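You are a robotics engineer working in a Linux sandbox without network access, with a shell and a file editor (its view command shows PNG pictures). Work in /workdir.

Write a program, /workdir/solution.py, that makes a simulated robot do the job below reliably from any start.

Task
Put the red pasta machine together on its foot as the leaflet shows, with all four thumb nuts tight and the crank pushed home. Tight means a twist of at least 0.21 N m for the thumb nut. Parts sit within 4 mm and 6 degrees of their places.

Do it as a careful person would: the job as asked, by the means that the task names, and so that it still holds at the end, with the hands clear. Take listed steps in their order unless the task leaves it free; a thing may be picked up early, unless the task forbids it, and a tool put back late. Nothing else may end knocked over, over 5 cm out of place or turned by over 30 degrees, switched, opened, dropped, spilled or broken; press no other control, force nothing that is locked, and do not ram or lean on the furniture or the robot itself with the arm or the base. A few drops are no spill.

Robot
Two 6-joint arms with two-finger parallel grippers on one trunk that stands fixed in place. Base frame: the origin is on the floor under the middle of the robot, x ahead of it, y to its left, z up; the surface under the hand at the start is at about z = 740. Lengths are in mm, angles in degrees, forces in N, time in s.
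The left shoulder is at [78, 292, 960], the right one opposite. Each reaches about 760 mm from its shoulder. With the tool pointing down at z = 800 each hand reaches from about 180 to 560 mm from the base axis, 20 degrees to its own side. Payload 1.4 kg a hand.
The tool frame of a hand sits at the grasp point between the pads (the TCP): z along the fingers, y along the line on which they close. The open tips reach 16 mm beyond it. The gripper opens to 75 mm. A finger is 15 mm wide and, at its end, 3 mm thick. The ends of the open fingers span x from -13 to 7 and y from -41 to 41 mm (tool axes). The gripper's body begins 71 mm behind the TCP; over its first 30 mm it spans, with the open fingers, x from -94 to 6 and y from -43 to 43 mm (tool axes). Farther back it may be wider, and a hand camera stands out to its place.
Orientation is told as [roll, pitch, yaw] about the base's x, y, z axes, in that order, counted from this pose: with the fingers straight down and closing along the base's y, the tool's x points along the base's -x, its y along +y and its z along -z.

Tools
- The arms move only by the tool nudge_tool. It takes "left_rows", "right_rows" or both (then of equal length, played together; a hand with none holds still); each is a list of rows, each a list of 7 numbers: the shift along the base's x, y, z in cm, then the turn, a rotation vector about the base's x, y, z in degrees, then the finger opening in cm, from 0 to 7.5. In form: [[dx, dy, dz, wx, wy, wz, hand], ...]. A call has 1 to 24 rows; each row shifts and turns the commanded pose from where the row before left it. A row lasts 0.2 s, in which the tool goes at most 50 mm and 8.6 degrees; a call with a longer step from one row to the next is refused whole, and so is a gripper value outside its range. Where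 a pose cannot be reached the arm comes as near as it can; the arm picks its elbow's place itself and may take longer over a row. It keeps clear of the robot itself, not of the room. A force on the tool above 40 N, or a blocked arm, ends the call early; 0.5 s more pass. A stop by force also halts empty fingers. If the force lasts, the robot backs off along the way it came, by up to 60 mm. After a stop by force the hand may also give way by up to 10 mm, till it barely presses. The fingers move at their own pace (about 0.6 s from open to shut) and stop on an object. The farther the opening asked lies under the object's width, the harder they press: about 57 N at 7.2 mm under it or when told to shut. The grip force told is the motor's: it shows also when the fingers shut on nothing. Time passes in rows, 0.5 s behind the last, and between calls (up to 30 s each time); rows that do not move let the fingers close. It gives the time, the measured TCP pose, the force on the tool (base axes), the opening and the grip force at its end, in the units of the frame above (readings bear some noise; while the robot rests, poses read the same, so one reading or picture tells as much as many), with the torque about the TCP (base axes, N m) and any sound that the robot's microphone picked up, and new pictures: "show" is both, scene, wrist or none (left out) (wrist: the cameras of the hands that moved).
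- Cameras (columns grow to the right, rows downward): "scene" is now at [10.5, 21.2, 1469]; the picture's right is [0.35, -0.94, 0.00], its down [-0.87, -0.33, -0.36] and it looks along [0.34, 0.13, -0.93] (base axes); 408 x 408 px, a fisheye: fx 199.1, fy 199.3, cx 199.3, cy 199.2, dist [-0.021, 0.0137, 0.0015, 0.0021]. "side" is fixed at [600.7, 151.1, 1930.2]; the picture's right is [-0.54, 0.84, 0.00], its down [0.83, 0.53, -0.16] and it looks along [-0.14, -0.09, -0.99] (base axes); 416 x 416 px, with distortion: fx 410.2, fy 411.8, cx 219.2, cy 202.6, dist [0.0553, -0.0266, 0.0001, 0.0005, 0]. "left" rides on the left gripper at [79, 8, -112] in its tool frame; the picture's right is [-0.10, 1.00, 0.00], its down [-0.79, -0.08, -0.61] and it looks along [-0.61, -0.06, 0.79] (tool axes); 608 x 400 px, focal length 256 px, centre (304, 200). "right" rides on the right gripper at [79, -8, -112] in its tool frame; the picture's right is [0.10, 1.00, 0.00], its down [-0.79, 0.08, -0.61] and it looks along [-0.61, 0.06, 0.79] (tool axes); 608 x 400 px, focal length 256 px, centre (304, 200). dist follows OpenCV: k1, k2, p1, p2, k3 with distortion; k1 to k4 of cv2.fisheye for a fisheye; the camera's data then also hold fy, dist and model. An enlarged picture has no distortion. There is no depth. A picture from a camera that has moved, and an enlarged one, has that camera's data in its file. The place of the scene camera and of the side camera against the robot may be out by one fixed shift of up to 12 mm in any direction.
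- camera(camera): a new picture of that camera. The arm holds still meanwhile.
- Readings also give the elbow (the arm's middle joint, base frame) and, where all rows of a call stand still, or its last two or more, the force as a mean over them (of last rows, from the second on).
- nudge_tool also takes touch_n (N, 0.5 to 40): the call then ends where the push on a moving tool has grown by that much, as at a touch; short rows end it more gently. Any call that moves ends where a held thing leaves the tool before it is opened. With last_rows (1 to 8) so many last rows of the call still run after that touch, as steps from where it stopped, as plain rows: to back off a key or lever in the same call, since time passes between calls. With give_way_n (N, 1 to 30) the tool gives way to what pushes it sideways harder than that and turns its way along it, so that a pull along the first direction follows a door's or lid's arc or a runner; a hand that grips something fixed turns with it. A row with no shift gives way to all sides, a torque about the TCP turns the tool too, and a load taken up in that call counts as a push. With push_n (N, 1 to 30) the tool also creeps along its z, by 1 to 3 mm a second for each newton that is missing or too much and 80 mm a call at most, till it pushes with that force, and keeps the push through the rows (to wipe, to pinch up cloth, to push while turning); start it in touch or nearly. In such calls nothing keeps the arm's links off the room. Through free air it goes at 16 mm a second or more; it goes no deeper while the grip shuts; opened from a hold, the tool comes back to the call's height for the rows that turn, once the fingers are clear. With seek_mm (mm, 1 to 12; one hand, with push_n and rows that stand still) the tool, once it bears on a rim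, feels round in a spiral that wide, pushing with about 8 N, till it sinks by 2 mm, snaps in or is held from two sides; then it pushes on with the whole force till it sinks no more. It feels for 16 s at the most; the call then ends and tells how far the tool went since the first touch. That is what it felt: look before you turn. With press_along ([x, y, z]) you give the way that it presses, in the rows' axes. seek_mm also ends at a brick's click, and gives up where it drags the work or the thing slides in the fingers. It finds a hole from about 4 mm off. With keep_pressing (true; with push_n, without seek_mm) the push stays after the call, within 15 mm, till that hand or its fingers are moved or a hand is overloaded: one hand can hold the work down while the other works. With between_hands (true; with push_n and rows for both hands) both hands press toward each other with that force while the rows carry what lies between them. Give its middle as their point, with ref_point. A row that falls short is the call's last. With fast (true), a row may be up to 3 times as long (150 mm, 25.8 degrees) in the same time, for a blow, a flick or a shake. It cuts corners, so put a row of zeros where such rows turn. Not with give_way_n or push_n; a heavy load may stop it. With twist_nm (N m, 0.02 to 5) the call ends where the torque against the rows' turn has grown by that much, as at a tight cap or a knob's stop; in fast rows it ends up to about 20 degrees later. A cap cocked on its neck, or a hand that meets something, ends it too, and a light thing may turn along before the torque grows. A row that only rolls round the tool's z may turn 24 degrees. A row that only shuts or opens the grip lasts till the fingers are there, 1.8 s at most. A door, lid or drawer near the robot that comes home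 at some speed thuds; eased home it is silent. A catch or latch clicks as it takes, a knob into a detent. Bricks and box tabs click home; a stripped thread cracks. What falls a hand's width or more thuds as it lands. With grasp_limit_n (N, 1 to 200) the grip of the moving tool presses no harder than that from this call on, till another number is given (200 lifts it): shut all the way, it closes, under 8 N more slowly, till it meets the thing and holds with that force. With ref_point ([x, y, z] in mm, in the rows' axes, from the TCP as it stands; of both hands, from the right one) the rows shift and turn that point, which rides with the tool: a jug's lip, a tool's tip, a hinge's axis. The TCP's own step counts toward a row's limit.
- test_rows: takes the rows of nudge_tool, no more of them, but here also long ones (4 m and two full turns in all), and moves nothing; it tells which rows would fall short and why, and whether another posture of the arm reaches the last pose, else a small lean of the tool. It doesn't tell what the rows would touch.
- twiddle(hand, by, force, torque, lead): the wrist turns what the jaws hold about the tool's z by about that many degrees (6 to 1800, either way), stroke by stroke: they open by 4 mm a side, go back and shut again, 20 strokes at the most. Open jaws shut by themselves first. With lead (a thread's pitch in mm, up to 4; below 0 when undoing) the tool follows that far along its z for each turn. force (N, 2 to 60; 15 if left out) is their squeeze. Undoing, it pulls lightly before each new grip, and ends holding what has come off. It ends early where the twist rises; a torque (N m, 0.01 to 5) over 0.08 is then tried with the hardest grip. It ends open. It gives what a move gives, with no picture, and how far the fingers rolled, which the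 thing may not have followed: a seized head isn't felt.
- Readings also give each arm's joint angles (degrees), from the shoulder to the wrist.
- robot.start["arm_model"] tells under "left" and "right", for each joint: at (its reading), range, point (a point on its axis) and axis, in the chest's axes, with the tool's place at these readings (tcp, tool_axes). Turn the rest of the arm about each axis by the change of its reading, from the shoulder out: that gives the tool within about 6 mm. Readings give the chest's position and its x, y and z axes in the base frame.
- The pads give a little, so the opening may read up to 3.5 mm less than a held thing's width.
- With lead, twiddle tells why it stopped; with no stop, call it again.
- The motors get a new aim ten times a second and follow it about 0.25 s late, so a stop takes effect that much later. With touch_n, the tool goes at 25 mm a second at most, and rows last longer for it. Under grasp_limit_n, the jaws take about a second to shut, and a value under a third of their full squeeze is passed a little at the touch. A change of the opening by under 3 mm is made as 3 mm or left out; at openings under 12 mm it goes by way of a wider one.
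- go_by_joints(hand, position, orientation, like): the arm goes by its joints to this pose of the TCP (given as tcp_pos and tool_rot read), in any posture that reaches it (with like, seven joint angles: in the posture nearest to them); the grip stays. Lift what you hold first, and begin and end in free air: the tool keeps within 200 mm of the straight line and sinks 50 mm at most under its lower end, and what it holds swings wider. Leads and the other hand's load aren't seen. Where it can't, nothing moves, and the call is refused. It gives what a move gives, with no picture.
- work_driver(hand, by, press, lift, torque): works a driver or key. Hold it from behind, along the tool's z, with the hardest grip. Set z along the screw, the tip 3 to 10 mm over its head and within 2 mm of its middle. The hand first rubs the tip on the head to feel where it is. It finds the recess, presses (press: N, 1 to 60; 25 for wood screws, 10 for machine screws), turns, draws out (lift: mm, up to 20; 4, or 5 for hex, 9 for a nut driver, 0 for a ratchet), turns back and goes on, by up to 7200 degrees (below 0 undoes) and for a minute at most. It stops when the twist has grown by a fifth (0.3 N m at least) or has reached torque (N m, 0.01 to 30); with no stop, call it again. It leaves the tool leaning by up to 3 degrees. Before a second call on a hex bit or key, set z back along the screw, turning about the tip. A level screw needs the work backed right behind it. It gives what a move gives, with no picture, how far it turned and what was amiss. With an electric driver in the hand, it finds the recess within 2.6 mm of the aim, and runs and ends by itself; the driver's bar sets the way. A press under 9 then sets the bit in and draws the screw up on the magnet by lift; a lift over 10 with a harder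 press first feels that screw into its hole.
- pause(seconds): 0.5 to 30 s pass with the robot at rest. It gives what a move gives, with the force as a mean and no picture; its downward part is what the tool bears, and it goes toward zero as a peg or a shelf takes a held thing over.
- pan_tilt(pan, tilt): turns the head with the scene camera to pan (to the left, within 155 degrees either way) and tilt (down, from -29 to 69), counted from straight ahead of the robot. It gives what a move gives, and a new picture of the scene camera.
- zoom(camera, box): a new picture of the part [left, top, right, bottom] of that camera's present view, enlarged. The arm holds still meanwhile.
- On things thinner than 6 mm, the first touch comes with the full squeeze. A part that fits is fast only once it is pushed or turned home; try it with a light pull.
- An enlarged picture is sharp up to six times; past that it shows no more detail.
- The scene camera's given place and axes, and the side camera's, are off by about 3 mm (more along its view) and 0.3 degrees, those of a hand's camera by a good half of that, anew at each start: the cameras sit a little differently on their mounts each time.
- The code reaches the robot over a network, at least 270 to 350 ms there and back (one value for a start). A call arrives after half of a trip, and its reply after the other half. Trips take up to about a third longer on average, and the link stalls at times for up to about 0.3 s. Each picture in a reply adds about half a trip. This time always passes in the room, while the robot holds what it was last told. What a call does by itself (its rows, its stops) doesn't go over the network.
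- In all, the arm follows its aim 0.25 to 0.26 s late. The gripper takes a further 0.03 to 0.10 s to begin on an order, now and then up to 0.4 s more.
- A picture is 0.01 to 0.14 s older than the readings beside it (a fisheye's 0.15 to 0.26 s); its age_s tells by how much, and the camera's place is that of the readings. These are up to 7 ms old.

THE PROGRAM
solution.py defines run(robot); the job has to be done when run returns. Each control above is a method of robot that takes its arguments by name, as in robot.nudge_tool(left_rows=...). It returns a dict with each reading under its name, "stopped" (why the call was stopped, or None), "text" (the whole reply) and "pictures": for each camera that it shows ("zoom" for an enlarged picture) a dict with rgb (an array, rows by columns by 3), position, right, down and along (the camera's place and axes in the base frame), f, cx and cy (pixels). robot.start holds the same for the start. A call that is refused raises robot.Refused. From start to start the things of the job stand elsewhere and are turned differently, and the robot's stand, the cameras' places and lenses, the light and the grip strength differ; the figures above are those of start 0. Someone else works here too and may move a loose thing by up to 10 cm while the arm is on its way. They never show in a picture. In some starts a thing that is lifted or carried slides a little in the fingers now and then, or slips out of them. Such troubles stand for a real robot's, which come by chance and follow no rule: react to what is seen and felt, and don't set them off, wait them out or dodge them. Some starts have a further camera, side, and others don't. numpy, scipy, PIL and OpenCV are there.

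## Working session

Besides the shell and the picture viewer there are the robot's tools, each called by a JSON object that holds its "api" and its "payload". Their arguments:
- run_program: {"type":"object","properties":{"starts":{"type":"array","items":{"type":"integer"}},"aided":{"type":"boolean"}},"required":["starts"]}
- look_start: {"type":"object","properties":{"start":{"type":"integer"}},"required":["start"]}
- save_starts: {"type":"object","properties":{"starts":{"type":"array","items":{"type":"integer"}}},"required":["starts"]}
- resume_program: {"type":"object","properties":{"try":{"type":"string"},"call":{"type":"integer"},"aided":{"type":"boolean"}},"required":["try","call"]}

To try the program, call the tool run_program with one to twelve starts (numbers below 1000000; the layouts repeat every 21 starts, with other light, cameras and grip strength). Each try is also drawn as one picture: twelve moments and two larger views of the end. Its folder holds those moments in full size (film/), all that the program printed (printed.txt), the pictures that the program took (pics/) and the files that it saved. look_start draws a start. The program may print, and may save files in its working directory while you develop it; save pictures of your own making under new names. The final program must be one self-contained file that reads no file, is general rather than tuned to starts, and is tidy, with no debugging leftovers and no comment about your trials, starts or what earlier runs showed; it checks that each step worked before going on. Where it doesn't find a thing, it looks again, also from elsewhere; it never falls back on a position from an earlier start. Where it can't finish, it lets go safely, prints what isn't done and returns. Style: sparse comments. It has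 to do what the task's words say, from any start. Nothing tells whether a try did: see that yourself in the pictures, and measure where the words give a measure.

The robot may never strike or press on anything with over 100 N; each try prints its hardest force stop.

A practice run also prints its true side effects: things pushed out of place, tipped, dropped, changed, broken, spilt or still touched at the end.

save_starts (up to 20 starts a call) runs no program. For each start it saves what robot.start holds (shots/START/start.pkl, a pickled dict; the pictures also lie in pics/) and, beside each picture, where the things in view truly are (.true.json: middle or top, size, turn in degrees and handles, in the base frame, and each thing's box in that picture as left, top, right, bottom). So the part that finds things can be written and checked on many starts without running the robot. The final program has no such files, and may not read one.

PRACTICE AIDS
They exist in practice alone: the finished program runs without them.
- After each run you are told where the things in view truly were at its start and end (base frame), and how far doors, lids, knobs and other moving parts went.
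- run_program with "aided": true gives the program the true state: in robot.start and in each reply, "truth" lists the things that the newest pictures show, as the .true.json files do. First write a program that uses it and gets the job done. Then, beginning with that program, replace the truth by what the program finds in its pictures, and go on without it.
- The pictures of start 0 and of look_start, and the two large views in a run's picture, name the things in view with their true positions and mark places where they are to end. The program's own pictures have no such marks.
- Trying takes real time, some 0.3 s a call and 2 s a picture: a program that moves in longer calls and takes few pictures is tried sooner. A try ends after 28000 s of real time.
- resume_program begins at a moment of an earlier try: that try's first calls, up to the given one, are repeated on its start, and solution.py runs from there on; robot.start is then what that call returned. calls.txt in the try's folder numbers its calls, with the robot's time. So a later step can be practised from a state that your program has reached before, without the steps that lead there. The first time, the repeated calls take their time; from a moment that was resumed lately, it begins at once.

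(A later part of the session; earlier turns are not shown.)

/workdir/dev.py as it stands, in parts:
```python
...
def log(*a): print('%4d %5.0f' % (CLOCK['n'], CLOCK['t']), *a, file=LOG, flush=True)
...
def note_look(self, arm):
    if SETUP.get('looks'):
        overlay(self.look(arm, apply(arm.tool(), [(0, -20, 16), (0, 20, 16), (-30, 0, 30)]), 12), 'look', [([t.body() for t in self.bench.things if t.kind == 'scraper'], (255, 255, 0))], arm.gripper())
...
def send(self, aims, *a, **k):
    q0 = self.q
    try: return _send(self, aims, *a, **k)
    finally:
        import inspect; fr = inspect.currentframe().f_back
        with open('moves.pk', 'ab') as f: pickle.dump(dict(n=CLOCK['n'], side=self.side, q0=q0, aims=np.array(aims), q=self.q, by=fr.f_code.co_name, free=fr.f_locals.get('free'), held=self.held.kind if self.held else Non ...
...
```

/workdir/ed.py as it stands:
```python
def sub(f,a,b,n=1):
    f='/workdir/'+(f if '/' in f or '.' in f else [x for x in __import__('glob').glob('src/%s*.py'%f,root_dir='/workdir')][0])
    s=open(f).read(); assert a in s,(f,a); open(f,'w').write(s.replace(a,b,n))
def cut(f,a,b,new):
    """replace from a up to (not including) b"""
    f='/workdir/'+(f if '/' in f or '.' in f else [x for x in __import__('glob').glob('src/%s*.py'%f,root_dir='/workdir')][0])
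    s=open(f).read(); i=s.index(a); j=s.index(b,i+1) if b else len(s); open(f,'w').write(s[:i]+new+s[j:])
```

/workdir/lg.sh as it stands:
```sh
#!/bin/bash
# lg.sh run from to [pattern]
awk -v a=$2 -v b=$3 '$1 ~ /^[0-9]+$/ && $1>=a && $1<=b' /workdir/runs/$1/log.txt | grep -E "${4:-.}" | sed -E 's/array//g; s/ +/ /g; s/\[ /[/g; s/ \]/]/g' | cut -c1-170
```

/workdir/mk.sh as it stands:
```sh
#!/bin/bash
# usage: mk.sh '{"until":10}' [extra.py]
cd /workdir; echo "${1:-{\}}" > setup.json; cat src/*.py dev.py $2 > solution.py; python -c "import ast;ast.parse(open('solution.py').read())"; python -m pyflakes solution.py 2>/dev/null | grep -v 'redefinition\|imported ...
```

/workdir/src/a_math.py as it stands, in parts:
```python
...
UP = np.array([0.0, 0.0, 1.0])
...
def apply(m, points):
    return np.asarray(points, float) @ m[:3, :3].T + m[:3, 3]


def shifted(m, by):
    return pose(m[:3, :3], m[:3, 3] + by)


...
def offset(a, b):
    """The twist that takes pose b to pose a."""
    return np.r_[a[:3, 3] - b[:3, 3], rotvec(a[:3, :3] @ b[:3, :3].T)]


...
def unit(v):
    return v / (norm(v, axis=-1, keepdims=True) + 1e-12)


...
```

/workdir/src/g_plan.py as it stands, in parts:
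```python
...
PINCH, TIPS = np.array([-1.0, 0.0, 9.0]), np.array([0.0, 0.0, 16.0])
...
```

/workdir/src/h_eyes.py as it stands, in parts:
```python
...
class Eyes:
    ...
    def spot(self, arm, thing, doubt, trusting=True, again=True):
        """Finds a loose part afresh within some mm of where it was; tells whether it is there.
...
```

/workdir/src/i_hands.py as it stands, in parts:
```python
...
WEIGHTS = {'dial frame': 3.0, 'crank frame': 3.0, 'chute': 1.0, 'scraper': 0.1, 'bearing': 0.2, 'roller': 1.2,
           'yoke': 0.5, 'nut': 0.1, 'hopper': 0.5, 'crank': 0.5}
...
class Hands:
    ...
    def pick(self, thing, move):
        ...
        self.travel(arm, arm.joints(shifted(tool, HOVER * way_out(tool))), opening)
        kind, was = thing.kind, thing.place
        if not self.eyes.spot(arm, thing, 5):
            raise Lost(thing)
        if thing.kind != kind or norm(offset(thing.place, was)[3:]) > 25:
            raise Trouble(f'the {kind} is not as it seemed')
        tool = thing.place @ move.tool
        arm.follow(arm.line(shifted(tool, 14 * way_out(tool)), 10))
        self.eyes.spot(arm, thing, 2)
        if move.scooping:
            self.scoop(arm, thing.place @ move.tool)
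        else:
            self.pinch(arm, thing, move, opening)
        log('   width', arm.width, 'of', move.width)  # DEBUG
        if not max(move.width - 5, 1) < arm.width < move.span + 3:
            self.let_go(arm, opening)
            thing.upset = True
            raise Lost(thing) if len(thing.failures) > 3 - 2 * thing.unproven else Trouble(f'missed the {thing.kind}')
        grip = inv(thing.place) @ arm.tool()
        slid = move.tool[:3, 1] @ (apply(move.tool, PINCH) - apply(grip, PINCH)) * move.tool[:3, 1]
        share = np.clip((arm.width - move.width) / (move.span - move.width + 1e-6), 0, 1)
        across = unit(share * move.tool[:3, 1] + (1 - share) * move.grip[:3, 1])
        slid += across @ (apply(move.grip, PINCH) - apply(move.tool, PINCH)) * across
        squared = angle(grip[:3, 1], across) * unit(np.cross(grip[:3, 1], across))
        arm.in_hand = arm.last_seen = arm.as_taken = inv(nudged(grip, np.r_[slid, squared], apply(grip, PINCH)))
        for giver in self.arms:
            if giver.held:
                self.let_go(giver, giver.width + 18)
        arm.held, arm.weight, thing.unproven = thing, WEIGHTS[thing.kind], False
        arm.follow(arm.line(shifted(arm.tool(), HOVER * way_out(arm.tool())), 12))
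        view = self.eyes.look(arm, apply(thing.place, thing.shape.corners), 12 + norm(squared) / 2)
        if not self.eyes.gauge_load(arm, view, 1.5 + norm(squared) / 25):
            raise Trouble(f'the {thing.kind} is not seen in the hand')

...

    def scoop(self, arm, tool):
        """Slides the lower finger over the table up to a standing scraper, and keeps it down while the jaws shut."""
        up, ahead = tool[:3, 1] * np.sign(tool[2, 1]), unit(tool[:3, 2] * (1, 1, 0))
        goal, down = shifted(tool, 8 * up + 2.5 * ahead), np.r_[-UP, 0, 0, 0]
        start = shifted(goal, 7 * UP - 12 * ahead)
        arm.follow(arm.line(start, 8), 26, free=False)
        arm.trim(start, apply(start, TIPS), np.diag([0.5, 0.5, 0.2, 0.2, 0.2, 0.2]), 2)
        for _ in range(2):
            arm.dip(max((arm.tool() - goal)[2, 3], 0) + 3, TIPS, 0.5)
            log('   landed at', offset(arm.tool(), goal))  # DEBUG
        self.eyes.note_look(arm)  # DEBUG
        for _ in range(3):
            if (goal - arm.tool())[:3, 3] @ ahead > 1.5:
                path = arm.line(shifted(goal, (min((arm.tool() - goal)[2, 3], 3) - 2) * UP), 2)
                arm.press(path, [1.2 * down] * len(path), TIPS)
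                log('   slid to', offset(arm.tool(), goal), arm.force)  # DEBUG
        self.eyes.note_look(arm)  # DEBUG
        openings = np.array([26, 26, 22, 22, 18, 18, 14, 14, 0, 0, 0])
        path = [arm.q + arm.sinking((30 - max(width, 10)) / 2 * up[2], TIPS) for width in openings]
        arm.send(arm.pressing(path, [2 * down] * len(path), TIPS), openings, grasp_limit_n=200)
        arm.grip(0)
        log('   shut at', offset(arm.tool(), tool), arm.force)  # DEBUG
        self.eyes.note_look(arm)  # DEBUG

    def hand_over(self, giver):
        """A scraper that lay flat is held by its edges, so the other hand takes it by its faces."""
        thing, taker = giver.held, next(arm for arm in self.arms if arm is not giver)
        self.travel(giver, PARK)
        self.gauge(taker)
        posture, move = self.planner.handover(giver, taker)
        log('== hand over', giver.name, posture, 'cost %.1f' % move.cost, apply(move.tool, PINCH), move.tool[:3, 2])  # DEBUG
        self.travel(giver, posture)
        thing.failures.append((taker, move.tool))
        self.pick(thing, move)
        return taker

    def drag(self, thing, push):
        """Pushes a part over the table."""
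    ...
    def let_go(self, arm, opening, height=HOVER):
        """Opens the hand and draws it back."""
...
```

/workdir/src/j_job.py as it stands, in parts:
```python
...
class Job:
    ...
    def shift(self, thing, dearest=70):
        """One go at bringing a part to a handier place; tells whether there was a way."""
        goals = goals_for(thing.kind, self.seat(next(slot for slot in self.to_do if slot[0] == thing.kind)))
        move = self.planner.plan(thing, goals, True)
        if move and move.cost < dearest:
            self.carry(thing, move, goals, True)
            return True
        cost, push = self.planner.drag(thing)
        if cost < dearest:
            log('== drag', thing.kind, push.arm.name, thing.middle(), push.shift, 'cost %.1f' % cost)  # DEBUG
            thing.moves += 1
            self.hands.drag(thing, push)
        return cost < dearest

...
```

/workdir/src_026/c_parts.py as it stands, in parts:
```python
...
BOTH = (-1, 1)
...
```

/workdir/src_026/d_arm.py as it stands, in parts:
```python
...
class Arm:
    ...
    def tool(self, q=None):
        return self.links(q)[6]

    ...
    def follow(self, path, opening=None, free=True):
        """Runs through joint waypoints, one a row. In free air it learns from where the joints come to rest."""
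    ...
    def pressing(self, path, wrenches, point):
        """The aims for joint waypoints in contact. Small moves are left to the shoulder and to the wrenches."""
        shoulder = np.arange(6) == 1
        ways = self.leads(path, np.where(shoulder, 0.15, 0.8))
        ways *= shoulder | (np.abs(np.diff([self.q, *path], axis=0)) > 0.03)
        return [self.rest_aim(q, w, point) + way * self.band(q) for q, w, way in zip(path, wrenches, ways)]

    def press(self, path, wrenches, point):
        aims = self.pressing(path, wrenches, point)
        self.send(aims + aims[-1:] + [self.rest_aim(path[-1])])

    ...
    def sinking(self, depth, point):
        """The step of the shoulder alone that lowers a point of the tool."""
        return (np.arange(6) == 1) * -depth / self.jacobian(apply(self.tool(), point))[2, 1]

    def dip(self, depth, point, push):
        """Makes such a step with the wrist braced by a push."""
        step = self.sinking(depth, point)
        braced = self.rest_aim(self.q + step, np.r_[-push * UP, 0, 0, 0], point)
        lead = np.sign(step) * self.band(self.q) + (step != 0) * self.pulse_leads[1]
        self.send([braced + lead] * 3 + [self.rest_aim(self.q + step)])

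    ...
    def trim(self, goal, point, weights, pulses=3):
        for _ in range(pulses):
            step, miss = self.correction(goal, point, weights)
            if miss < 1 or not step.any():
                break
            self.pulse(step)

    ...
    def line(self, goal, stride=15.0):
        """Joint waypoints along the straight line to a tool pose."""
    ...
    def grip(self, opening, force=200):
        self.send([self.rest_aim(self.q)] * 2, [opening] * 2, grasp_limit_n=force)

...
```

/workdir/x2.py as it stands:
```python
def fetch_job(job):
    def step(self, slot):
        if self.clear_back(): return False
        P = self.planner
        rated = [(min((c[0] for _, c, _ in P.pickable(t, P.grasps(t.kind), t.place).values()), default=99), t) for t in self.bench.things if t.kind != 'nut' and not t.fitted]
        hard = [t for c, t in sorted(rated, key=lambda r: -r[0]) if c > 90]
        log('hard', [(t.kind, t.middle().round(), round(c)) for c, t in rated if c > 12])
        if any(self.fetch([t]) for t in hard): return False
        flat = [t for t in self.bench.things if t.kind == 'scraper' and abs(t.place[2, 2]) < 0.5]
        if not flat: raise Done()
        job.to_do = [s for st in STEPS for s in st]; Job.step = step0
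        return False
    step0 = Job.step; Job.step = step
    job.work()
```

```bash
cd /workdir; export OMP_NUM_THREADS=1 OPENBLAS_NUM_THREADS=1; python - <<'E'
from ed import *
s=open('src/i_hands.py').read()
a=s.index('    def scoop('); b=s.index('    def hand_over(')
new='''    def scoop(self, arm, tool):
        """Takes the lower finger up to a standing scraper in short hops, and keeps it on the table while the jaws shut."""
        up, ahead = tool[:3, 1] * np.sign(tool[2, 1]), unit(tool[:3, 2] * (1, 1, 0))
        goal = shifted(tool, 8 * up + 1.5 * ahead)
        start = shifted(goal, 7 * UP - 9 * ahead)
        arm.follow(arm.line(start, 8), 26, free=False)
        arm.trim(start, apply(start, TIPS), np.diag([0.5, 0.5, 0.2, 0.2, 0.2, 0.2]), 2)
        for hop in range(7):
            for again in BOTH:
                above = (arm.tool() - goal)[2, 3]
                if again > 0 or above > 3.5:
                    arm.dip(max(above, 0) + 1.5, TIPS, 0.5)
            left = (goal - arm.tool())[:3, 3] @ ahead
            log('   landed at', offset(arm.tool(), goal), 'left %.1f' % left)  # DEBUG
            if left < 1.5 or hop == 6:
                break
            arm.follow(arm.line(shifted(arm.tool(), min(left + 0.5, 4.5) * ahead + 2 * UP)), free=False)
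            log('   hopped to', offset(arm.tool(), goal))  # DEBUG
        self.eyes.note_look(arm)  # DEBUG
        if (arm.tool() - goal)[2, 3] < 8:
            openings = np.array([26, 26, 22, 22, 18, 18, 14, 14, 0, 0, 0])
            path = [arm.q + arm.sinking((30 - max(width, 10)) / 2 * up[2], TIPS) for width in openings]
            arm.send(arm.pressing(path, [np.r_[-2 * UP, 0, 0, 0]] * len(path), TIPS), openings, grasp_limit_n=200)
            arm.grip(0)
        log('   shut at', offset(arm.tool(), tool), arm.force)  # DEBUG

'''
open('src/i_hands.py','w').write(s[:a]+new+s[b:])
sub('i_',"""        self.eyes.spot(arm, thing, 2)
        if move.scooping:""","""        self.eyes.spot(arm, thing, 2)
        thing.upset = True
        if move.scooping:""")
sub('i_',"""            self.let_go(arm, opening)
            thing.upset = True
""","""            self.let_go(arm, opening)
""")
sub('i_',"arm.held, arm.weight, thing.unproven = thing, WEIGHTS[thing.kind], False","arm.held, arm.weight, thing.unproven, thing.upset = thing, WEIGHTS[thing.kind], False, False")
E
grep -n "^BOTH" src/*.py; ./mk.sh '{"secs":200,"troubles":3,"call_fn":"fetch_job","looks":1}' x2.py
```

```text
src/c_parts.py:8:BOTH = (-1, 1)
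```

```bash
cd /workdir; python - <<'E'
from ed import *
sub('i_',"for again in BOTH:","for again in (False, True):")
sub('i_',"if again > 0 or above > 3.5:","if not again or above > 3.5:")
E
./mk.sh '{"secs":170,"troubles":2,"call_fn":"fetch_job","looks":1}' x2.py
```

```text
(no output)
```

{"api": "run_program", "payload": {"starts": [39,60,18,47], "aided": true}}

```text
start 39: the program ran to its end; ended at 172 s after 81 calls; force stops 0; side effects: pm scraper0 is still touched; picture: runs/029_start39/film.png
truly, at the start (base frame, mm): dial side frame middle [568.0, 171.0, 771.0], turned -166.0 degrees; crank side frame middle [737.0, -163.0, 771.0], turned 92.0 degrees; dough chute middle [371.0, 50.0, 758.0], turned -107.0 degrees; scraper middle [736.0, 0.0, 747.0], turned -76.0 degrees; steel roller middle [341.0, -262.0, 760.0], turned -87.0 degrees; yoke middle [505.0, 164.0, 760.0], turned -8.0 degrees; scraper middle [513.0, -274.0, 754.0], turned -165.0 degrees; steel roller middle [394.0, -259.0, 760.0], turned -87.0 degrees; yoke middle [410.0, 447.0, 760.0], turned 157.0 degrees; brass bearing middle [489.0, 348.0, 755.0], turned -64.0 degrees; brass bearing middle [555.0, 494.0, 755.0], turned -111.0 degrees; brass bearing middle [318.0, 179.0, 755.0], turned 79.0 degrees; brass bearing middle [525.0, 262.0, 755.0], turned -148.0 degrees; hopper middle [411.0, 252.0, 758.0], turned -79.0 degrees; crank middle [438.0, -442.0, 750.0], turned -60.0 degrees; thumb nut middle [631.0, -152.0, 748.0], turned 24.0 degrees
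truly, at the end (base frame, mm): dial side frame middle [568.0, 171.0, 771.0], turned -166.0 degrees; crank side frame middle [338.0, -501.0, 771.0], turned -30.0 degrees; dough chute middle [371.0, 50.0, 758.0], turned -107.0 degrees; scraper middle [306.0, -36.0, 796.0], turned 89.0 degrees; steel roller middle [341.0, -262.0, 760.0], turned -87.0 degrees; yoke middle [505.0, 164.0, 760.0], turned -8.0 degrees; scraper middle [513.0, -274.0, 754.0], turned -165.0 degrees; steel roller middle [394.0, -259.0, 760.0], turned -87.0 degrees; yoke middle [410.0, 447.0, 760.0], turned 157.0 degrees; brass bearing middle [489.0, 348.0, 755.0], turned -64.0 degrees; brass bearing middle [555.0, 494.0, 755.0], turned -111.0 degrees; brass bearing middle [318.0, 179.0, 755.0], turned 79.0 degrees; brass bearing middle [525.0, 262.0, 755.0], turned -148.0 degrees; hopper middle [411.0, 252.0, 758.0], turned -79.0 degrees; crank middle [438.0, -442.0, 750.0], turned -60.0 degrees; thumb nut middle [631.0, -152.0, 748.0], turned 24.0 degrees
left 19 calls 80 sim 170 real 287 cpu 27

start 60: the program ran to its end; ended at 146 s after 73 calls; force stops 0; side effects: none; picture: runs/029_start60/film.png
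truly, at the start (base frame, mm): dial side frame middle [568.0, 171.0, 771.0], turned -166.0 degrees; crank side frame middle [737.0, -163.0, 771.0], turned 92.0 degrees; dough chute middle [371.0, 50.0, 758.0], turned -107.0 degrees; scraper middle [736.0, 0.0, 747.0], turned -76.0 degrees; steel roller middle [341.0, -262.0, 760.0], turned -87.0 degrees; yoke middle [505.0, 164.0, 760.0], turned -8.0 degrees; scraper middle [513.0, -274.0, 754.0], turned -165.0 degrees; steel roller middle [393.0, -259.0, 760.0], turned -87.0 degrees; yoke middle [410.0, 446.0, 760.0], turned 157.0 degrees; brass bearing middle [489.0, 348.0, 755.0], turned -64.0 degrees; brass bearing middle [555.0, 494.0, 755.0], turned -111.0 degrees; brass bearing middle [318.0, 178.0, 755.0], turned 79.0 degrees; brass bearing middle [525.0, 262.0, 755.0], turned -148.0 degrees; hopper middle [411.0, 252.0, 758.0], turned -79.0 degrees; crank middle [438.0, -442.0, 750.0], turned -60.0 degrees; thumb nut middle [631.0, -152.0, 748.0], turned 24.0 degrees
truly, at the end (base frame, mm): dial side frame middle [568.0, 171.0, 771.0], turned -166.0 degrees; crank side frame middle [341.0, -502.0, 771.0], turned -30.0 degrees; dough chute middle [371.0, 50.0, 758.0], turned -107.0 degrees; scraper middle [775.0, 14.0, 742.0], turned -56.0 degrees; steel roller middle [341.0, -262.0, 760.0], turned -87.0 degrees; yoke middle [505.0, 164.0, 760.0], turned -8.0 degrees; scraper middle [513.0, -274.0, 754.0], turned -165.0 degrees; steel roller middle [393.0, -259.0, 760.0], turned -87.0 degrees; yoke middle [410.0, 446.0, 760.0], turned 157.0 degrees; brass bearing middle [489.0, 348.0, 755.0], turned -64.0 degrees; brass bearing middle [555.0, 494.0, 755.0], turned -111.0 degrees; brass bearing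 middle [318.0, 178.0, 755.0], turned 79.0 degrees; brass bearing middle [525.0, 262.0, 755.0], turned -148.0 degrees; hopper middle [411.0, 252.0, 758.0], turned -79.0 degrees; crank middle [438.0, -442.0, 750.0], turned -60.0 degrees; thumb nut middle [631.0, -152.0, 748.0], turned 24.0 degrees
left 19 calls 73 sim 142 real 257 cpu 28

start 18: the program ran to its end; ended at 174 s after 63 calls; force stops 0; side effects: none; picture: runs/029_start18/film.png
truly, at the start (base frame, mm): dial side frame middle [568.0, 171.0, 771.0], turned -166.0 degrees; crank side frame middle [737.0, -163.0, 771.0], turned 92.0 degrees; dough chute middle [371.0, 50.0, 758.0], turned -107.0 degrees; scraper middle [736.0, 0.0, 747.0], turned -76.0 degrees; steel roller middle [341.0, -262.0, 760.0], turned -87.0 degrees; yoke middle [505.0, 164.0, 760.0], turned -8.0 degrees; scraper middle [513.0, -274.0, 754.0], turned -165.0 degrees; steel roller middle [393.0, -259.0, 760.0], turned -87.0 degrees; yoke middle [410.0, 446.0, 760.0], turned 157.0 degrees; brass bearing middle [489.0, 348.0, 755.0], turned -64.0 degrees; brass bearing middle [555.0, 494.0, 755.0], turned -111.0 degrees; brass bearing middle [318.0, 178.0, 755.0], turned 79.0 degrees; brass bearing middle [525.0, 262.0, 755.0], turned -148.0 degrees; hopper middle [411.0, 252.0, 758.0], turned -79.0 degrees; crank middle [438.0, -442.0, 750.0], turned -60.0 degrees; thumb nut middle [631.0, -152.0, 748.0], turned 24.0 degrees
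truly, at the end (base frame, mm): dial side frame middle [568.0, 171.0, 771.0], turned -166.0 degrees; crank side frame middle [317.0, -77.0, 771.0], turned -150.0 degrees; dough chute middle [371.0, 50.0, 758.0], turned -107.0 degrees; scraper middle [724.0, -10.0, 742.0], turned -77.0 degrees; steel roller middle [341.0, -262.0, 760.0], turned -87.0 degrees; yoke middle [505.0, 164.0, 760.0], turned -8.0 degrees; scraper middle [513.0, -274.0, 754.0], turned -165.0 degrees; steel roller middle [393.0, -259.0, 760.0], turned -87.0 degrees; yoke middle [410.0, 446.0, 760.0], turned 157.0 degrees; brass bearing middle [489.0, 348.0, 755.0], turned -64.0 degrees; brass bearing middle [555.0, 494.0, 755.0], turned -111.0 degrees; brass bearing middle [318.0, 178.0, 755.0], turned 79.0 degrees; brass bearing middle [525.0, 262.0, 755.0], turned -148.0 degrees; hopper middle [411.0, 252.0, 758.0], turned -79.0 degrees; crank middle [438.0, -442.0, 750.0], turned -60.0 degrees; thumb nut middle [319.0, -503.0, 748.0], turned -45.0 degrees
left 19 calls 62 sim 171 real 332 cpu 79

start 47: the program ran to its end; ended at 136 s after 62 calls; force stops 0; side effects: none; picture: runs/029_start47/film.png
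truly, at the start (base frame, mm): dial side frame middle [720.0, -44.0, 771.0], turned -121.0 degrees; crank side frame middle [542.0, -498.0, 771.0], turned 4.0 degrees; dough chute middle [350.0, -2.0, 758.0], turned 14.0 degrees; scraper middle [746.0, -166.0, 747.0], turned -48.0 degrees; steel roller middle [305.0, -204.0, 752.0], turned -94.0 degrees; yoke middle [520.0, 216.0, 760.0], turned -25.0 degrees; scraper middle [537.0, -195.0, 754.0], turned 159.0 degrees; steel roller middle [411.0, -232.0, 760.0], turned -96.0 degrees; yoke middle [337.0, 187.0, 760.0], turned 173.0 degrees; brass bearing middle [503.0, 500.0, 755.0], turned 14.0 degrees; brass bearing middle [585.0, 117.0, 755.0], turned -174.0 degrees; brass bearing middle [578.0, 321.0, 755.0], turned 129.0 degrees; brass bearing middle [431.0, 326.0, 755.0], turned -100.0 degrees; hopper middle [417.0, 199.0, 758.0], turned 79.0 degrees; crank middle [452.0, -425.0, 750.0], turned -103.0 degrees; thumb nut middle [695.0, -318.0, 748.0], turned -46.0 degrees
truly, at the end (base frame, mm): dial side frame middle [332.0, 94.0, 771.0], turned -120.0 degrees; crank side frame middle [542.0, -498.0, 771.0], turned 4.0 degrees; dough chute middle [350.0, -2.0, 758.0], turned 14.0 degrees; scraper middle [333.0, -476.0, 747.0], turned -60.0 degrees; steel roller middle [305.0, -204.0, 752.0], turned -94.0 degrees; yoke middle [520.0, 216.0, 760.0], turned -25.0 degrees; scraper middle [537.0, -195.0, 754.0], turned 159.0 degrees; steel roller middle [411.0, -232.0, 760.0], turned -96.0 degrees; yoke middle [337.0, 187.0, 760.0], turned 173.0 degrees; brass bearing middle [503.0, 500.0, 755.0], turned 14.0 degrees; brass bearing middle [585.0, 117.0, 755.0], turned -174.0 degrees; brass bearing middle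 [578.0, 321.0, 755.0], turned 129.0 degrees; brass bearing middle [431.0, 326.0, 755.0], turned -100.0 degrees; hopper middle [417.0, 199.0, 758.0], turned 79.0 degrees; crank middle [452.0, -425.0, 750.0], turned -103.0 degrees; thumb nut middle [695.0, -318.0, 748.0], turned -46.0 degrees
left 19 calls 62 sim 135 real 215 cpu 20
```

```bash
cd /workdir; for s in 39 60 18 47; do echo "-- $s"; grep -E "== scr|TROUBLE|landed|hopped|shut at|of 4|dragged|touch|above" runs/029_start$s/log.txt | sed -E 's/array//g; s/ +/ /g; s/\[ /[/g; s/ \]/]/g' | cut -c1-150; done
```

```text
-- 39
 36 81 == scraper right from [741.31 1.6 747.49] to [305. 25. 740.] cost 33.6 final 0 rough 1 gap 3 lean 55 0 slant [-55. 0. 0.] pinch [0. -66. 12.] [
 44 98 landed at [-10.51 -2.35 2.08 0.16 0.35 0.11] left 10.8
 45 99 hopped to [-5.78 -1.49 4.39 0.22 0.1 0.09]
 46 101 landed at [-6.71 -1.69 2.43 0.16 0.33 0.09] left 6.9
 47 103 hopped to [0.42 0.44 14.52 0.45 -0.63 0.09]
 48 104 landed at [-2.45 -0.15 2.25 0.24 0.23 0.1] left 2.4
 49 106 hopped to [4.78 2.1 16.31 0.61 -1.23 0.12]
 51 109 landed at [9.12 0.93 18.07 1.16 -2.92 0.04] left -9.1
 52 109 shut at [15.01 2.36 24.64 1.16 -2.92 0.04] [-6.8 -1.6 1.8]
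 52 109 width 25.8 of 4
 54 114 TROUBLE missed the scraper
 54 114 == scraper right from [743.77 2.73 747.46] to [305. 25. 740.] cost 37.6 final 0 rough 1 gap 3 lean 55 0 slant [-55. 0. 0.] pinch [0. -66. 12.]
 61 125 landed at [-10.6 -3.08 2.04 -0.16 0.24 0.05] left 11.0
 62 127 hopped to [-6.44 -2.3 6.86 -0.03 -0.21 0.05]
 64 130 landed at [-8.41 -1.36 2.43 -0.15 0.22 0.15] left 8.5
 65 132 hopped to [-1.33 0.53 14.37 0.2 -1.07 0.16]
 66 134 landed at [-5.56 -1.06 2.16 -0.12 0.11 0.13] left 5.6
 67 136 hopped to [-0.86 0.39 2.73 -0.05 -0.02 0.18]
 69 139 landed at [2.04 -0.03 2.27 0.29 -0.71 0.18] left -2.0
 72 144 shut at [8.41 3.72 4.06 1.25 -2.07 0.74] [1.5 0.7 -0.3]
 72 144 width 2.8 of 4
-- 60
 37 83 == scraper right from [739.04 -1.03 747.48] to [305. 25. 740.] cost 34.0 final 0 rough 1 gap 3 lean 55 0 slant [-55. 0. 0.] pinch [0. -66. 12.]
 46 101 landed at [-10.01 0.26 3.57 0.07 -0.23 0.19] left 9.7
 47 102 hopped to [-6. 1.1 7.81 0.17 -0.62 0.18]
 49 106 landed at [-6.48 1.8 3.8 0.23 -0.7 0.23] left 5.9
 50 107 hopped to [-2.24 2.33 7.71 0.25 -0.93 0.24]
 52 111 landed at [-2.33 0.47 3.83 0.34 -0.85 0.18] left 2.2
 53 112 hopped to [0.06 2.89 10.9 0.46 -1.47 0.26]
 55 116 landed at [-1.39 3.27 3.63 0.47 -1.31 0.25] left 0.6
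 58 121 shut at [1.07 4.21 -1.02 0.44 -0.3 0.43] [4.5 1. -1.]
 58 121 width 0.0 of 4
 60 125 TROUBLE missed the scraper
 63 133 TROUBLE the scraper is not as it seemed
-- 18
 22 55 touch 19.3 [734.18 7.44 748.09] [-0.24 -0.24 -0.94] 0 [-21.21 -21.21 0.]
 24 58 touch 17.3 [733.83 7.42 749.32] [-0.24 -0.24 -0.94] 0 [-21.21 -21.21 0.]
 25 60 above [-0.5 0.84 0.32 0.21 -0.23 0.18] lean 58 [17.66 89.6 29.37 4.09 66.72 -105.38]
 26 64 dragged [-21.41 -21.26 -4. -0.06 0.15 -0.11] of [-21.21 -21.21 0.] [1.9 1.3 -0.5]
-- 47
 11 11 == scraper right from [745.78 -160.92 747.5] to [330. -475. 740.] cost 27.4 final 0 rough 1 gap 3 lean 52 0 slant [-52. -0. 0.] pinch [0. 66. 1
 25 54 landed at [-7.37 -5.51 2.96 -0.22 0.34 -0.03] left 9.2
 26 56 hopped to [-4.51 -1.97 6.59 -0.06 0.16 -0.05]
 27 58 landed at [-4.77 -2.53 3.17 -0.05 0.4 -0.08] left 5.3
 28 60 hopped to [0.8 0.45 8.92 0. -0.24 0.03]
 30 63 landed at [0.05 1.08 3.07 0.2 0.12 0.23] left -0.7
 33 68 shut at [3.57 3.63 5.21 0.89 0.19 0.35] [2.6 0.7 0.5]
 33 68 width 2.8 of 4
```

```bash
cd /workdir; export OMP_NUM_THREADS=1 OPENBLAS_NUM_THREADS=1; python - <<'E'
from ed import *
s=open('src/i_hands.py').read()
a=s.index('    def scoop('); b=s.index('    def hand_over(')
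new='''    def scoop(self, arm, tool):
        """Slides the lower finger over the table up to a standing scraper, and keeps it down while the jaws shut."""
        up, ahead = tool[:3, 1] * np.sign(tool[2, 1]), unit(tool[:3, 2] * (1, 1, 0))
        goal = shifted(tool, 8 * up + 2.5 * ahead)
        start = shifted(goal, 7 * UP - 9 * ahead)
        arm.follow(arm.line(start, 8), 26, free=False)
        arm.trim(start, apply(start, TIPS), np.diag([0.5, 0.5, 0.2, 0.2, 0.2, 0.2]), 2)
        for _ in range(2):
            arm.dip(max((arm.tool() - goal)[2, 3], 0) + 3, TIPS, 0.5)
            log('   landed at', offset(arm.tool(), goal))  # DEBUG
        for most in (6, 7, 7, 7):
            left = (goal - arm.tool())[:3, 3] @ ahead
            if left > 1.8:
                path = arm.line(shifted(arm.tool(), min(left, most) * ahead - min((arm.tool() - goal)[2, 3], 6) * UP), 2)
                arm.press(path[:1] + path, [np.r_[ahead - 3 * UP, 0, 0, 0]] * (len(path) + 1), TIPS)
                log('   slid to', offset(arm.tool(), goal), arm.force)  # DEBUG
        self.eyes.note_look(arm)  # DEBUG
        if (arm.tool() - goal)[2, 3] < 10:
            openings = np.array([26, 26, 22, 22, 18, 18, 14, 14, 0, 0, 0])
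            path = [arm.q + arm.sinking((30 - max(width, 10)) / 2 * up[2], TIPS) for width in openings]
            arm.send(arm.pressing(path, [np.r_[-2.5 * UP, 0, 0, 0]] * len(path), TIPS), openings, grasp_limit_n=200)
            arm.grip(0)
        log('   shut at', offset(arm.tool(), tool), arm.force)  # DEBUG

'''
open('src/i_hands.py','w').write(s[:a]+new+s[b:])
sub('j_',"""        cost, push = self.planner.drag(thing)
""","""        if thing.kind == 'scraper' and np.isfinite(dearest):
            return False
        cost, push = self.planner.drag(thing)
""")
E
./mk.sh '{"secs":150,"troubles":1,"call_fn":"fetch_job","looks":1}' x2.py
```

```text
(no output)
```

{"api": "run_program", "payload": {"starts": [39,60,18,47], "aided": true}}

```text
start 39: the program ran to its end; ended at 126 s after 60 calls; force stops 0; side effects: none; picture: runs/030_start39/film.png
truly, at the start (base frame, mm): dial side frame middle [568.0, 171.0, 771.0], turned -166.0 degrees; crank side frame middle [737.0, -163.0, 771.0], turned 92.0 degrees; dough chute middle [371.0, 50.0, 758.0], turned -107.0 degrees; scraper middle [736.0, 0.0, 747.0], turned -76.0 degrees; steel roller middle [341.0, -262.0, 760.0], turned -87.0 degrees; yoke middle [505.0, 164.0, 760.0], turned -8.0 degrees; scraper middle [513.0, -274.0, 754.0], turned -165.0 degrees; steel roller middle [394.0, -259.0, 760.0], turned -87.0 degrees; yoke middle [410.0, 447.0, 760.0], turned 157.0 degrees; brass bearing middle [489.0, 348.0, 755.0], turned -64.0 degrees; brass bearing middle [555.0, 494.0, 755.0], turned -111.0 degrees; brass bearing middle [318.0, 179.0, 755.0], turned 79.0 degrees; brass bearing middle [525.0, 262.0, 755.0], turned -148.0 degrees; hopper middle [411.0, 252.0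, 758.0], turned -79.0 degrees; crank middle [438.0, -442.0, 750.0], turned -60.0 degrees; thumb nut middle [631.0, -152.0, 748.0], turned 24.0 degrees
truly, at the end (base frame, mm): dial side frame middle [568.0, 171.0, 771.0], turned -166.0 degrees; crank side frame middle [337.0, -502.0, 771.0], turned -31.0 degrees; dough chute middle [371.0, 50.0, 758.0], turned -107.0 degrees; scraper middle [301.0, 10.0, 747.0], turned 90.0 degrees; steel roller middle [341.0, -262.0, 760.0], turned -87.0 degrees; yoke middle [505.0, 164.0, 760.0], turned -8.0 degrees; scraper middle [513.0, -274.0, 754.0], turned -165.0 degrees; steel roller middle [394.0, -259.0, 760.0], turned -87.0 degrees; yoke middle [410.0, 447.0, 760.0], turned 157.0 degrees; brass bearing middle [489.0, 348.0, 755.0], turned -64.0 degrees; brass bearing middle [555.0, 494.0, 755.0], turned -111.0 degrees; brass bearing middle [318.0, 179.0, 755.0], turned 79.0 degrees; brass bearing middle [525.0, 262.0, 755.0], turned -148.0 degrees; hopper middle [411.0, 252.0, 758.0], turned -79.0 degrees; crank middle [438.0, -442.0, 750.0], turned -60.0 degrees; thumb nut middle [631.0, -152.0, 748.0], turned 24.0 degrees
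left 19 calls 60 sim 126 real 220 cpu 13

start 60: the program ran to its end; ended at 148 s after 70 calls; force stops 0; side effects: none; picture: runs/030_start60/film.png
truly, at the start (base frame, mm): dial side frame middle [568.0, 171.0, 771.0], turned -166.0 degrees; crank side frame middle [737.0, -163.0, 771.0], turned 92.0 degrees; dough chute middle [371.0, 50.0, 758.0], turned -107.0 degrees; scraper middle [736.0, 0.0, 747.0], turned -76.0 degrees; steel roller middle [341.0, -262.0, 760.0], turned -87.0 degrees; yoke middle [505.0, 164.0, 760.0], turned -8.0 degrees; scraper middle [513.0, -274.0, 754.0], turned -165.0 degrees; steel roller middle [393.0, -259.0, 760.0], turned -87.0 degrees; yoke middle [410.0, 446.0, 760.0], turned 157.0 degrees; brass bearing middle [489.0, 348.0, 755.0], turned -64.0 degrees; brass bearing middle [555.0, 494.0, 755.0], turned -111.0 degrees; brass bearing middle [318.0, 178.0, 755.0], turned 79.0 degrees; brass bearing middle [525.0, 262.0, 755.0], turned -148.0 degrees; hopper middle [411.0, 252.0, 758.0], turned -79.0 degrees; crank middle [438.0, -442.0, 750.0], turned -60.0 degrees; thumb nut middle [631.0, -152.0, 748.0], turned 24.0 degrees
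truly, at the end (base frame, mm): dial side frame middle [568.0, 171.0, 771.0], turned -166.0 degrees; crank side frame middle [655.0, -200.0, 771.0], turned 100.0 degrees; dough chute middle [371.0, 50.0, 758.0], turned -107.0 degrees; scraper middle [429.0, -478.0, 753.0], turned 66.0 degrees; steel roller middle [341.0, -262.0, 760.0], turned -87.0 degrees; yoke middle [505.0, 164.0, 760.0], turned -8.0 degrees; scraper middle [513.0, -274.0, 754.0], turned -165.0 degrees; steel roller middle [393.0, -259.0, 760.0], turned -87.0 degrees; yoke middle [410.0, 446.0, 760.0], turned 157.0 degrees; brass bearing middle [489.0, 348.0, 755.0], turned -64.0 degrees; brass bearing middle [555.0, 494.0, 755.0], turned -111.0 degrees; brass bearing middle [318.0, 178.0, 755.0], turned 79.0 degrees; brass bearing middle [525.0, 262.0, 755.0], turned -148.0 degrees; hopper middle [411.0, 252.0, 758.0], turned -79.0 degrees; crank middle [439.0, -441.0, 750.0], turned -61.0 degrees; thumb nut middle [631.0, -152.0, 748.0], turned 24.0 degrees
<run_path>.Trouble: missed the crank
left 19 calls 70 sim 148 real 244 cpu 29

start 18: the program ran to its end; ended at 130 s after 59 calls; force stops 0; side effects: none; picture: runs/030_start18/film.png
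truly, at the start (base frame, mm): dial side frame middle [568.0, 171.0, 771.0], turned -166.0 degrees; crank side frame middle [737.0, -163.0, 771.0], turned 92.0 degrees; dough chute middle [371.0, 50.0, 758.0], turned -107.0 degrees; scraper middle [736.0, 0.0, 747.0], turned -76.0 degrees; steel roller middle [341.0, -262.0, 760.0], turned -87.0 degrees; yoke middle [505.0, 164.0, 760.0], turned -8.0 degrees; scraper middle [513.0, -274.0, 754.0], turned -165.0 degrees; steel roller middle [393.0, -259.0, 760.0], turned -87.0 degrees; yoke middle [410.0, 446.0, 760.0], turned 157.0 degrees; brass bearing middle [489.0, 348.0, 755.0], turned -64.0 degrees; brass bearing middle [555.0, 494.0, 755.0], turned -111.0 degrees; brass bearing middle [318.0, 178.0, 755.0], turned 79.0 degrees; brass bearing middle [525.0, 262.0, 755.0], turned -148.0 degrees; hopper middle [411.0, 252.0, 758.0], turned -79.0 degrees; crank middle [438.0, -442.0, 750.0], turned -60.0 degrees; thumb nut middle [631.0, -152.0, 748.0], turned 24.0 degrees
truly, at the end (base frame, mm): dial side frame middle [568.0, 171.0, 771.0], turned -166.0 degrees; crank side frame middle [317.0, -81.0, 771.0], turned -151.0 degrees; dough chute middle [371.0, 50.0, 758.0], turned -107.0 degrees; scraper middle [367.0, -504.0, 747.0], turned -30.0 degrees; steel roller middle [341.0, -262.0, 760.0], turned -87.0 degrees; yoke middle [505.0, 164.0, 760.0], turned -8.0 degrees; scraper middle [513.0, -274.0, 754.0], turned -165.0 degrees; steel roller middle [393.0, -259.0, 760.0], turned -87.0 degrees; yoke middle [410.0, 446.0, 760.0], turned 157.0 degrees; brass bearing middle [489.0, 348.0, 755.0], turned -64.0 degrees; brass bearing middle [555.0, 494.0, 755.0], turned -111.0 degrees; brass bearing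 middle [318.0, 178.0, 755.0], turned 79.0 degrees; brass bearing middle [525.0, 262.0, 755.0], turned -148.0 degrees; hopper middle [411.0, 252.0, 758.0], turned -79.0 degrees; crank middle [438.0, -442.0, 750.0], turned -60.0 degrees; thumb nut middle [631.0, -152.0, 748.0], turned 24.0 degrees
left 19 calls 59 sim 130 real 234 cpu 14

start 47: the program ran to its end; ended at 136 s after 61 calls; force stops 0; side effects: none; picture: runs/030_start47/film.png
truly, at the start (base frame, mm): dial side frame middle [720.0, -44.0, 771.0], turned -121.0 degrees; crank side frame middle [542.0, -498.0, 771.0], turned 4.0 degrees; dough chute middle [350.0, -2.0, 758.0], turned 14.0 degrees; scraper middle [746.0, -166.0, 747.0], turned -48.0 degrees; steel roller middle [305.0, -204.0, 752.0], turned -94.0 degrees; yoke middle [520.0, 216.0, 760.0], turned -25.0 degrees; scraper middle [537.0, -195.0, 754.0], turned 159.0 degrees; steel roller middle [411.0, -232.0, 760.0], turned -96.0 degrees; yoke middle [337.0, 187.0, 760.0], turned 173.0 degrees; brass bearing middle [503.0, 500.0, 755.0], turned 14.0 degrees; brass bearing middle [585.0, 117.0, 755.0], turned -174.0 degrees; brass bearing middle [578.0, 321.0, 755.0], turned 129.0 degrees; brass bearing middle [431.0, 326.0, 755.0], turned -100.0 degrees; hopper middle [417.0, 199.0, 758.0], turned 79.0 degrees; crank middle [452.0, -425.0, 750.0], turned -103.0 degrees; thumb nut middle [695.0, -318.0, 748.0], turned -46.0 degrees
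truly, at the end (base frame, mm): dial side frame middle [331.0, 95.0, 771.0], turned -120.0 degrees; crank side frame middle [542.0, -498.0, 771.0], turned 4.0 degrees; dough chute middle [350.0, -2.0, 758.0], turned 14.0 degrees; scraper middle [340.0, -486.0, 747.0], turned -60.0 degrees; steel roller middle [305.0, -204.0, 752.0], turned -94.0 degrees; yoke middle [520.0, 216.0, 760.0], turned -25.0 degrees; scraper middle [537.0, -195.0, 754.0], turned 159.0 degrees; steel roller middle [411.0, -232.0, 760.0], turned -96.0 degrees; yoke middle [337.0, 187.0, 760.0], turned 173.0 degrees; brass bearing middle [503.0, 500.0, 755.0], turned 14.0 degrees; brass bearing middle [585.0, 117.0, 755.0], turned -174.0 degrees; brass bearing middle [578.0, 321.0, 755.0], turned 129.0 degrees; brass bearing middle [431.0, 326.0, 755.0], turned -100.0 degrees; hopper middle [417.0, 199.0, 758.0], turned 79.0 degrees; crank middle [452.0, -425.0, 750.0], turned -103.0 degrees; thumb nut middle [695.0, -318.0, 748.0], turned -46.0 degrees
left 19 calls 61 sim 135 real 216 cpu 19
```

```bash
cd /workdir; for s in 39 60 18 47; do echo "-- $s"; grep -E "== scr|TROUBLE|landed|slid|shut at|of 4|dragged|touch|above" runs/030_start$s/log.txt | sed -E 's/array//g; s/ +/ /g; s/\[ /[/g; s/ \]/]/g' | cut -c1-150; done
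```

```text
-- 39
 36 73 == scraper right from [741.4 1.57 747.49] to [305. 25. 740.] cost 33.6 final 0 rough 1 gap 3 lean 55 0 slant [-55. 0. 0.] pinch [0. -66. 12.] [
 44 90 landed at [-9.87 -1.76 3.73 0.15 -0. -0.02]
 45 92 landed at [-10.1 -1.43 2.19 0.14 0.07 0.05]
 46 94 slid to [-6.01 0.75 2.15 -0. 0.87 0.25] [-2.5 -0.5 1.1]
 47 97 slid to [1.43 3.66 2.47 0.2 0.36 0.35] [0.8 -0.3 -0.4]
 50 102 shut at [12.07 6.21 13.73 0.71 -0.66 0.53] [-0.1 0.5 0.4]
 50 102 width 2.8 of 4
-- 60
 22 44 TROUBLE the crank frame is gone
 32 53 == scraper right from [739.05 -1.03 747.48] to [355. -500. 740.] cost 31.5 final 0 rough 1 gap 3 lean 52 0 slant [-52. -0. 0.] pinch [0. -66. 1
 38 72 landed at [-6.73 -1.23 5.72 0.3 -0.56 -0.21]
 39 74 landed at [-2.21 0.42 3.39 0.64 -1.53 -0.21]
 40 76 slid to [3.57 0.31 3.63 0.97 -2.82 -0.31] [2. 0.3 -0.1]
 43 81 shut at [10.61 4.22 4.41 1.4 -3.81 -0.17] [-2.2 -0.7 0.1]
 43 81 width 2.8 of 4
 70 148 TROUBLE missed the crank
-- 18
 36 77 == scraper right from [733.17 1.24 747.49] to [355. -500. 740.] cost 32.2 final 0 rough 1 gap 3 lean 52 0 slant [-52. -0. 0.] pinch [0. -66. 12
 44 97 landed at [-10.27 -4.54 1.95 -0.25 0.42 -0.05]
 45 99 landed at [-10.15 -3.87 1.97 -0.24 0.38 -0.01]
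 46 102 slid to [-5. -2.03 2.15 -0.09 0.41 0.2] [3.6 0.9 -0.5]
 47 104 slid to [0.01 -1.07 4.06 0.05 0.34 0.29] [-2. -0.8 0.6]
 50 110 shut at [10.18 2.05 14.98 0.64 -0.36 0.46] [-3.5 -1.5 1.6]
 50 110 width 2.9 of 4
-- 47
 11 11 == scraper right from [745.78 -160.95 747.5] to [330. -475. 740.] cost 27.4 final 0 rough 1 gap 3 lean 52 0 slant [-52. -0. 0.] pinch [0. 66. 1
 25 54 landed at [-7.3 -6.1 2.81 0.09 0.27 0.21]
 26 56 landed at [-7.74 -5.26 2.45 0.1 0.33 0.23]
 27 58 slid to [-6.55 -4.16 2.93 0.16 1.47 0.43] [-3.7 -1.2 -0.2]
 28 61 slid to [-1.94 -2.95 6.53 0.3 2.22 0.64] [-5.7 -0.7 1.3]
 29 63 slid to [1.31 -2.12 3.13 0.32 2.63 0.73] [-1.7 -2.3 2.5]
 32 68 shut at [11.52 2.26 13.4 0.62 1.71 0.71] [-7.6 -0.6 1.2]
 32 68 width 3.1 of 4
```

```bash
cd /workdir; ./lg.sh 030_start60 11 70 | grep -v pulse; ls runs/030_start60/n | grep jpg | tr '\n' ' '
```

```text
 11 10 frames [(5003, 189, -76), (3229, 136, 104), (5003, 189, -76), (3933, 133, 104)]
 11 10 frames [(1608, 168, 2), (1416, 132, -178), (2043, 188, 2), (1595, 137, -178)]
 11 10 CHECKPOINT 19
 11 10 == crank frame right from [738.49 -163.51 770.94] to [324.8 -497. 740.] cost 15.2 final 0 rough 0 gap 9 lean 45 45 slant [0. 0. 0.] pinch [-30. 0. 47.] [0. 1. 0.]
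 11 10 cpu 7.7
 12 23 reset moved [-0.04 -0.04 -0.11 -0.01 -0.03 -0.03]
 13 27 travel right 13 rows; miss [0.1 -0.08 -0.46 0.22 -0.11 0.03] [0.23 1.27 2.51] bias [0.05 -0.18 -0.1 -0.13 0.15 -0.14]
 14 27 fingers [-3.36 1.91 0.39 -0.08 -0.39 -0.24] q 0.68 n 1158
 15 27 anchor [4.93 4.84 0.01 0.31 -2.43 0.5] q 0.83 n 2075
 15 27 cpu 2.5
 16 34 travel right 13 rows; miss [-0.03 0.37 0.03 -0.22 0.09 -0.13] [0.95 0.02 -2.33] bias [0.06 -0.27 -0.11 -0.07 0.12 -0.11]
 17 34 anchor [2.61 1.78 4.25 0.43 -0.11 -0.17] q 0.81 n 2638
 18 40 travel right 20 rows; miss [0.33 -0.38 0.44 -0.3 0.32 -0.07] [-1.54 1.02 0.44] bias [-0.03 -0.18 -0.22 0. 0.04 -0.09]
 19 40 anchor [-1.26 0. 2.63 -0.23 1.13 -0.21] q 0.79 n 2275
 20 44 travel right 10 rows; miss [-0.35 0.53 -0.73 0.76 -0.03 0.02] [-0.04 -3.93 -2.7] bias [0.06 -0.31 -0.04 -0.19 0.05 -0.09]
 21 44 others [(790, -177, np.False_, ([0.01, -0.03, 1.])), (547, -219, np.False_, ([0.01, 0.02, 1.])), (344, -195, np.False_, ([-0.03, -0.94, 0.35])), (505, -176, np.Fal
 21 44 spot [(([24.44, -38.49, -2.09, -1.51, -0.71, 8.62]), 'agree 0.74 q 0.28 shown 0.80')]
 22 44 anchor [0. 0. 0. 0. 0. 0.] q 0.00 n 0
 22 44 TROUBLE the crank frame is gone
 22 44 CHECKPOINT 19
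 23 52 travel right 18 rows; miss [-0.03 0.22 -0.3 0.59 -0.09 -0.22] [-0.08 -0.08 -1.23] bias [0.07 -0.37 0.04 -0.33 0.08 -0.04]
 32 53 frames [(2493, 159, 10), (2669, 145, -170), (3303, 199, 10), (2752, 148, -170)]
 32 53 found [('crank frame', ([655.64, -200.08, 770.92]), ([0., 0., 1.]))] missing []
 32 53 == scraper right from [739.05 -1.03 747.48] to [355. -500. 740.] cost 31.5 final 0 rough 1 gap 3 lean 52 0 slant [-52. -0. 0.] pinch [0. -66. 12.] [1. 0. 0.]
 32 53 cpu 3.2
 33 65 travel right 19 rows; miss [0.02 -0.44 1.35 -0.48 0.06 -0.16] [-3.89 -1.02 -3.18] bias [0.06 -0.26 -0.26 -0.22 0.06 0.]
 34 65 spot [(([6.26, 0.13, 2.97, -0.35, 0.11, -0.97]), 'agree 0.96 q 0.90 shown 0.39')]
 36 68 spot [(([0.26, 1.16, 0.17, -0.11, 0.65, 0.21]), 'agree 0.97 q 0.90 shown 0.30')]
 38 72 landed at [-6.73 -1.23 5.72 0.3 -0.56 -0.21]
 39 74 landed at [-2.21 0.42 3.39 0.64 -1.53 -0.21]
 40 76 slid to [3.57 0.31 3.63 0.97 -2.82 -0.31] [2. 0.3 -0.1]
 43 81 shut at [10.61 4.22 4.41 1.4 -3.81 -0.17] [-2.2 -0.7 0.1]
 43 81 width 2.8 of 4
 45 84 load [31.11 26.47 -15.66 -22.6 -8.16 -38.89] q 0.84 n 690
 45 84 cpu 4.8
 47 100 travel right 45 rows; miss [0.13 -0.01 -0.99 0.28 -0.09 0.09] [3.87 0.39 4.22] bias [0. -0.17 -0.13 -0.21 0.02 -0.05]
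 48 100 load [-2.19 -4.02 5.14 -2.24 2.58 1.1] q 0.79 n 770
 52 109 set down at [-2.72 0.65 -23.41 -0.37 0.9 0.53]
 55 113 others [(78, -72, np.False_, ([-0.09, -0. , 1.])), (251, 18, np.True_, ([-0.01, -0.01, 1.])), (955, 80, np.True_, ([-1. , -0.06, 0.07])), (952, 76, np.True_, ([-1
 55 113 spot [(([2.06, 25.58, -4.03, -38.88, -76.8 , 4.3]), 'agree 0.99 q 0.86 shown 0.37')]
 55 113 CHECKPOINT 19
 55 113 hard [('scraper', ([423., -471., 736.]), 99)]
 55 113 == crank right from [438.31 -440.89 749.85] to [290.68 -466.79 749.88] cost 11.7 final 0 rough 0 gap 9 lean 0 0 slant [0. 0. 0.] pinch [0. -30. -58.4] [0. 0. -1.]
 55 113 cpu 8.3
 56 122 reset moved [-0.01 -0. -0.02 -0. 0. -0.01]
 57 128 travel right 18 rows; miss [0.04 0.41 -0.52 0.26 -0.01 -0.23] [0.63 -0.03 -0.94] bias [-0.01 -0.34 -0.01 -0.18 0.03 0.01]
 58 128 spot [(([-6.11, -2.31, 1.58, -0.95, 0.25, 0.67]), 'agree 0.30 q 0.67 shown 0.87')]
 60 130 spot [(([0.49, -0.32, 0.23, -0.67, 0.57, -0.04]), 'agree 0.15 q 0.69 shown 0.86')]
 62 134 at 14 miss in tool [2.84 0.1 -5.04 -0.35 0.55 -0.03]
 65 140 at 2 miss in tool [1.92 0.04 -15.84 -0.27 0.5 0.04]
 66 141 grazed at [-0.33 2.45 17.58 0.56 -0.03 0.02]
 67 143 dipped from 17.571364914029573 to [-0.71 2.56 17.69 0.87 0.48 -0.06]
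 68 144 dipped from 17.675442093213633 to [-0.73 3.35 17.57 1.07 0.89 -0.02]
 68 144 width 36.7 of 19.2
 70 148 TROUBLE missed the crank
 70 148 Traceback (most recent call last):
 70 148 CHECKPOINT 19
0014_fingers.jpg 0015_anchor.jpg 0017_anchor.jpg 0019_anchor.jpg 0021_spot.jpg 0022_anchor.jpg 0032_review.jpg 0034_spot.jpg 0036_spot.jpg 0041_look.jpg 0045_load.jpg 0048_load.jpg 0055_spot.jpg 0058_spot.jpg 0060_spot.jpg 
```

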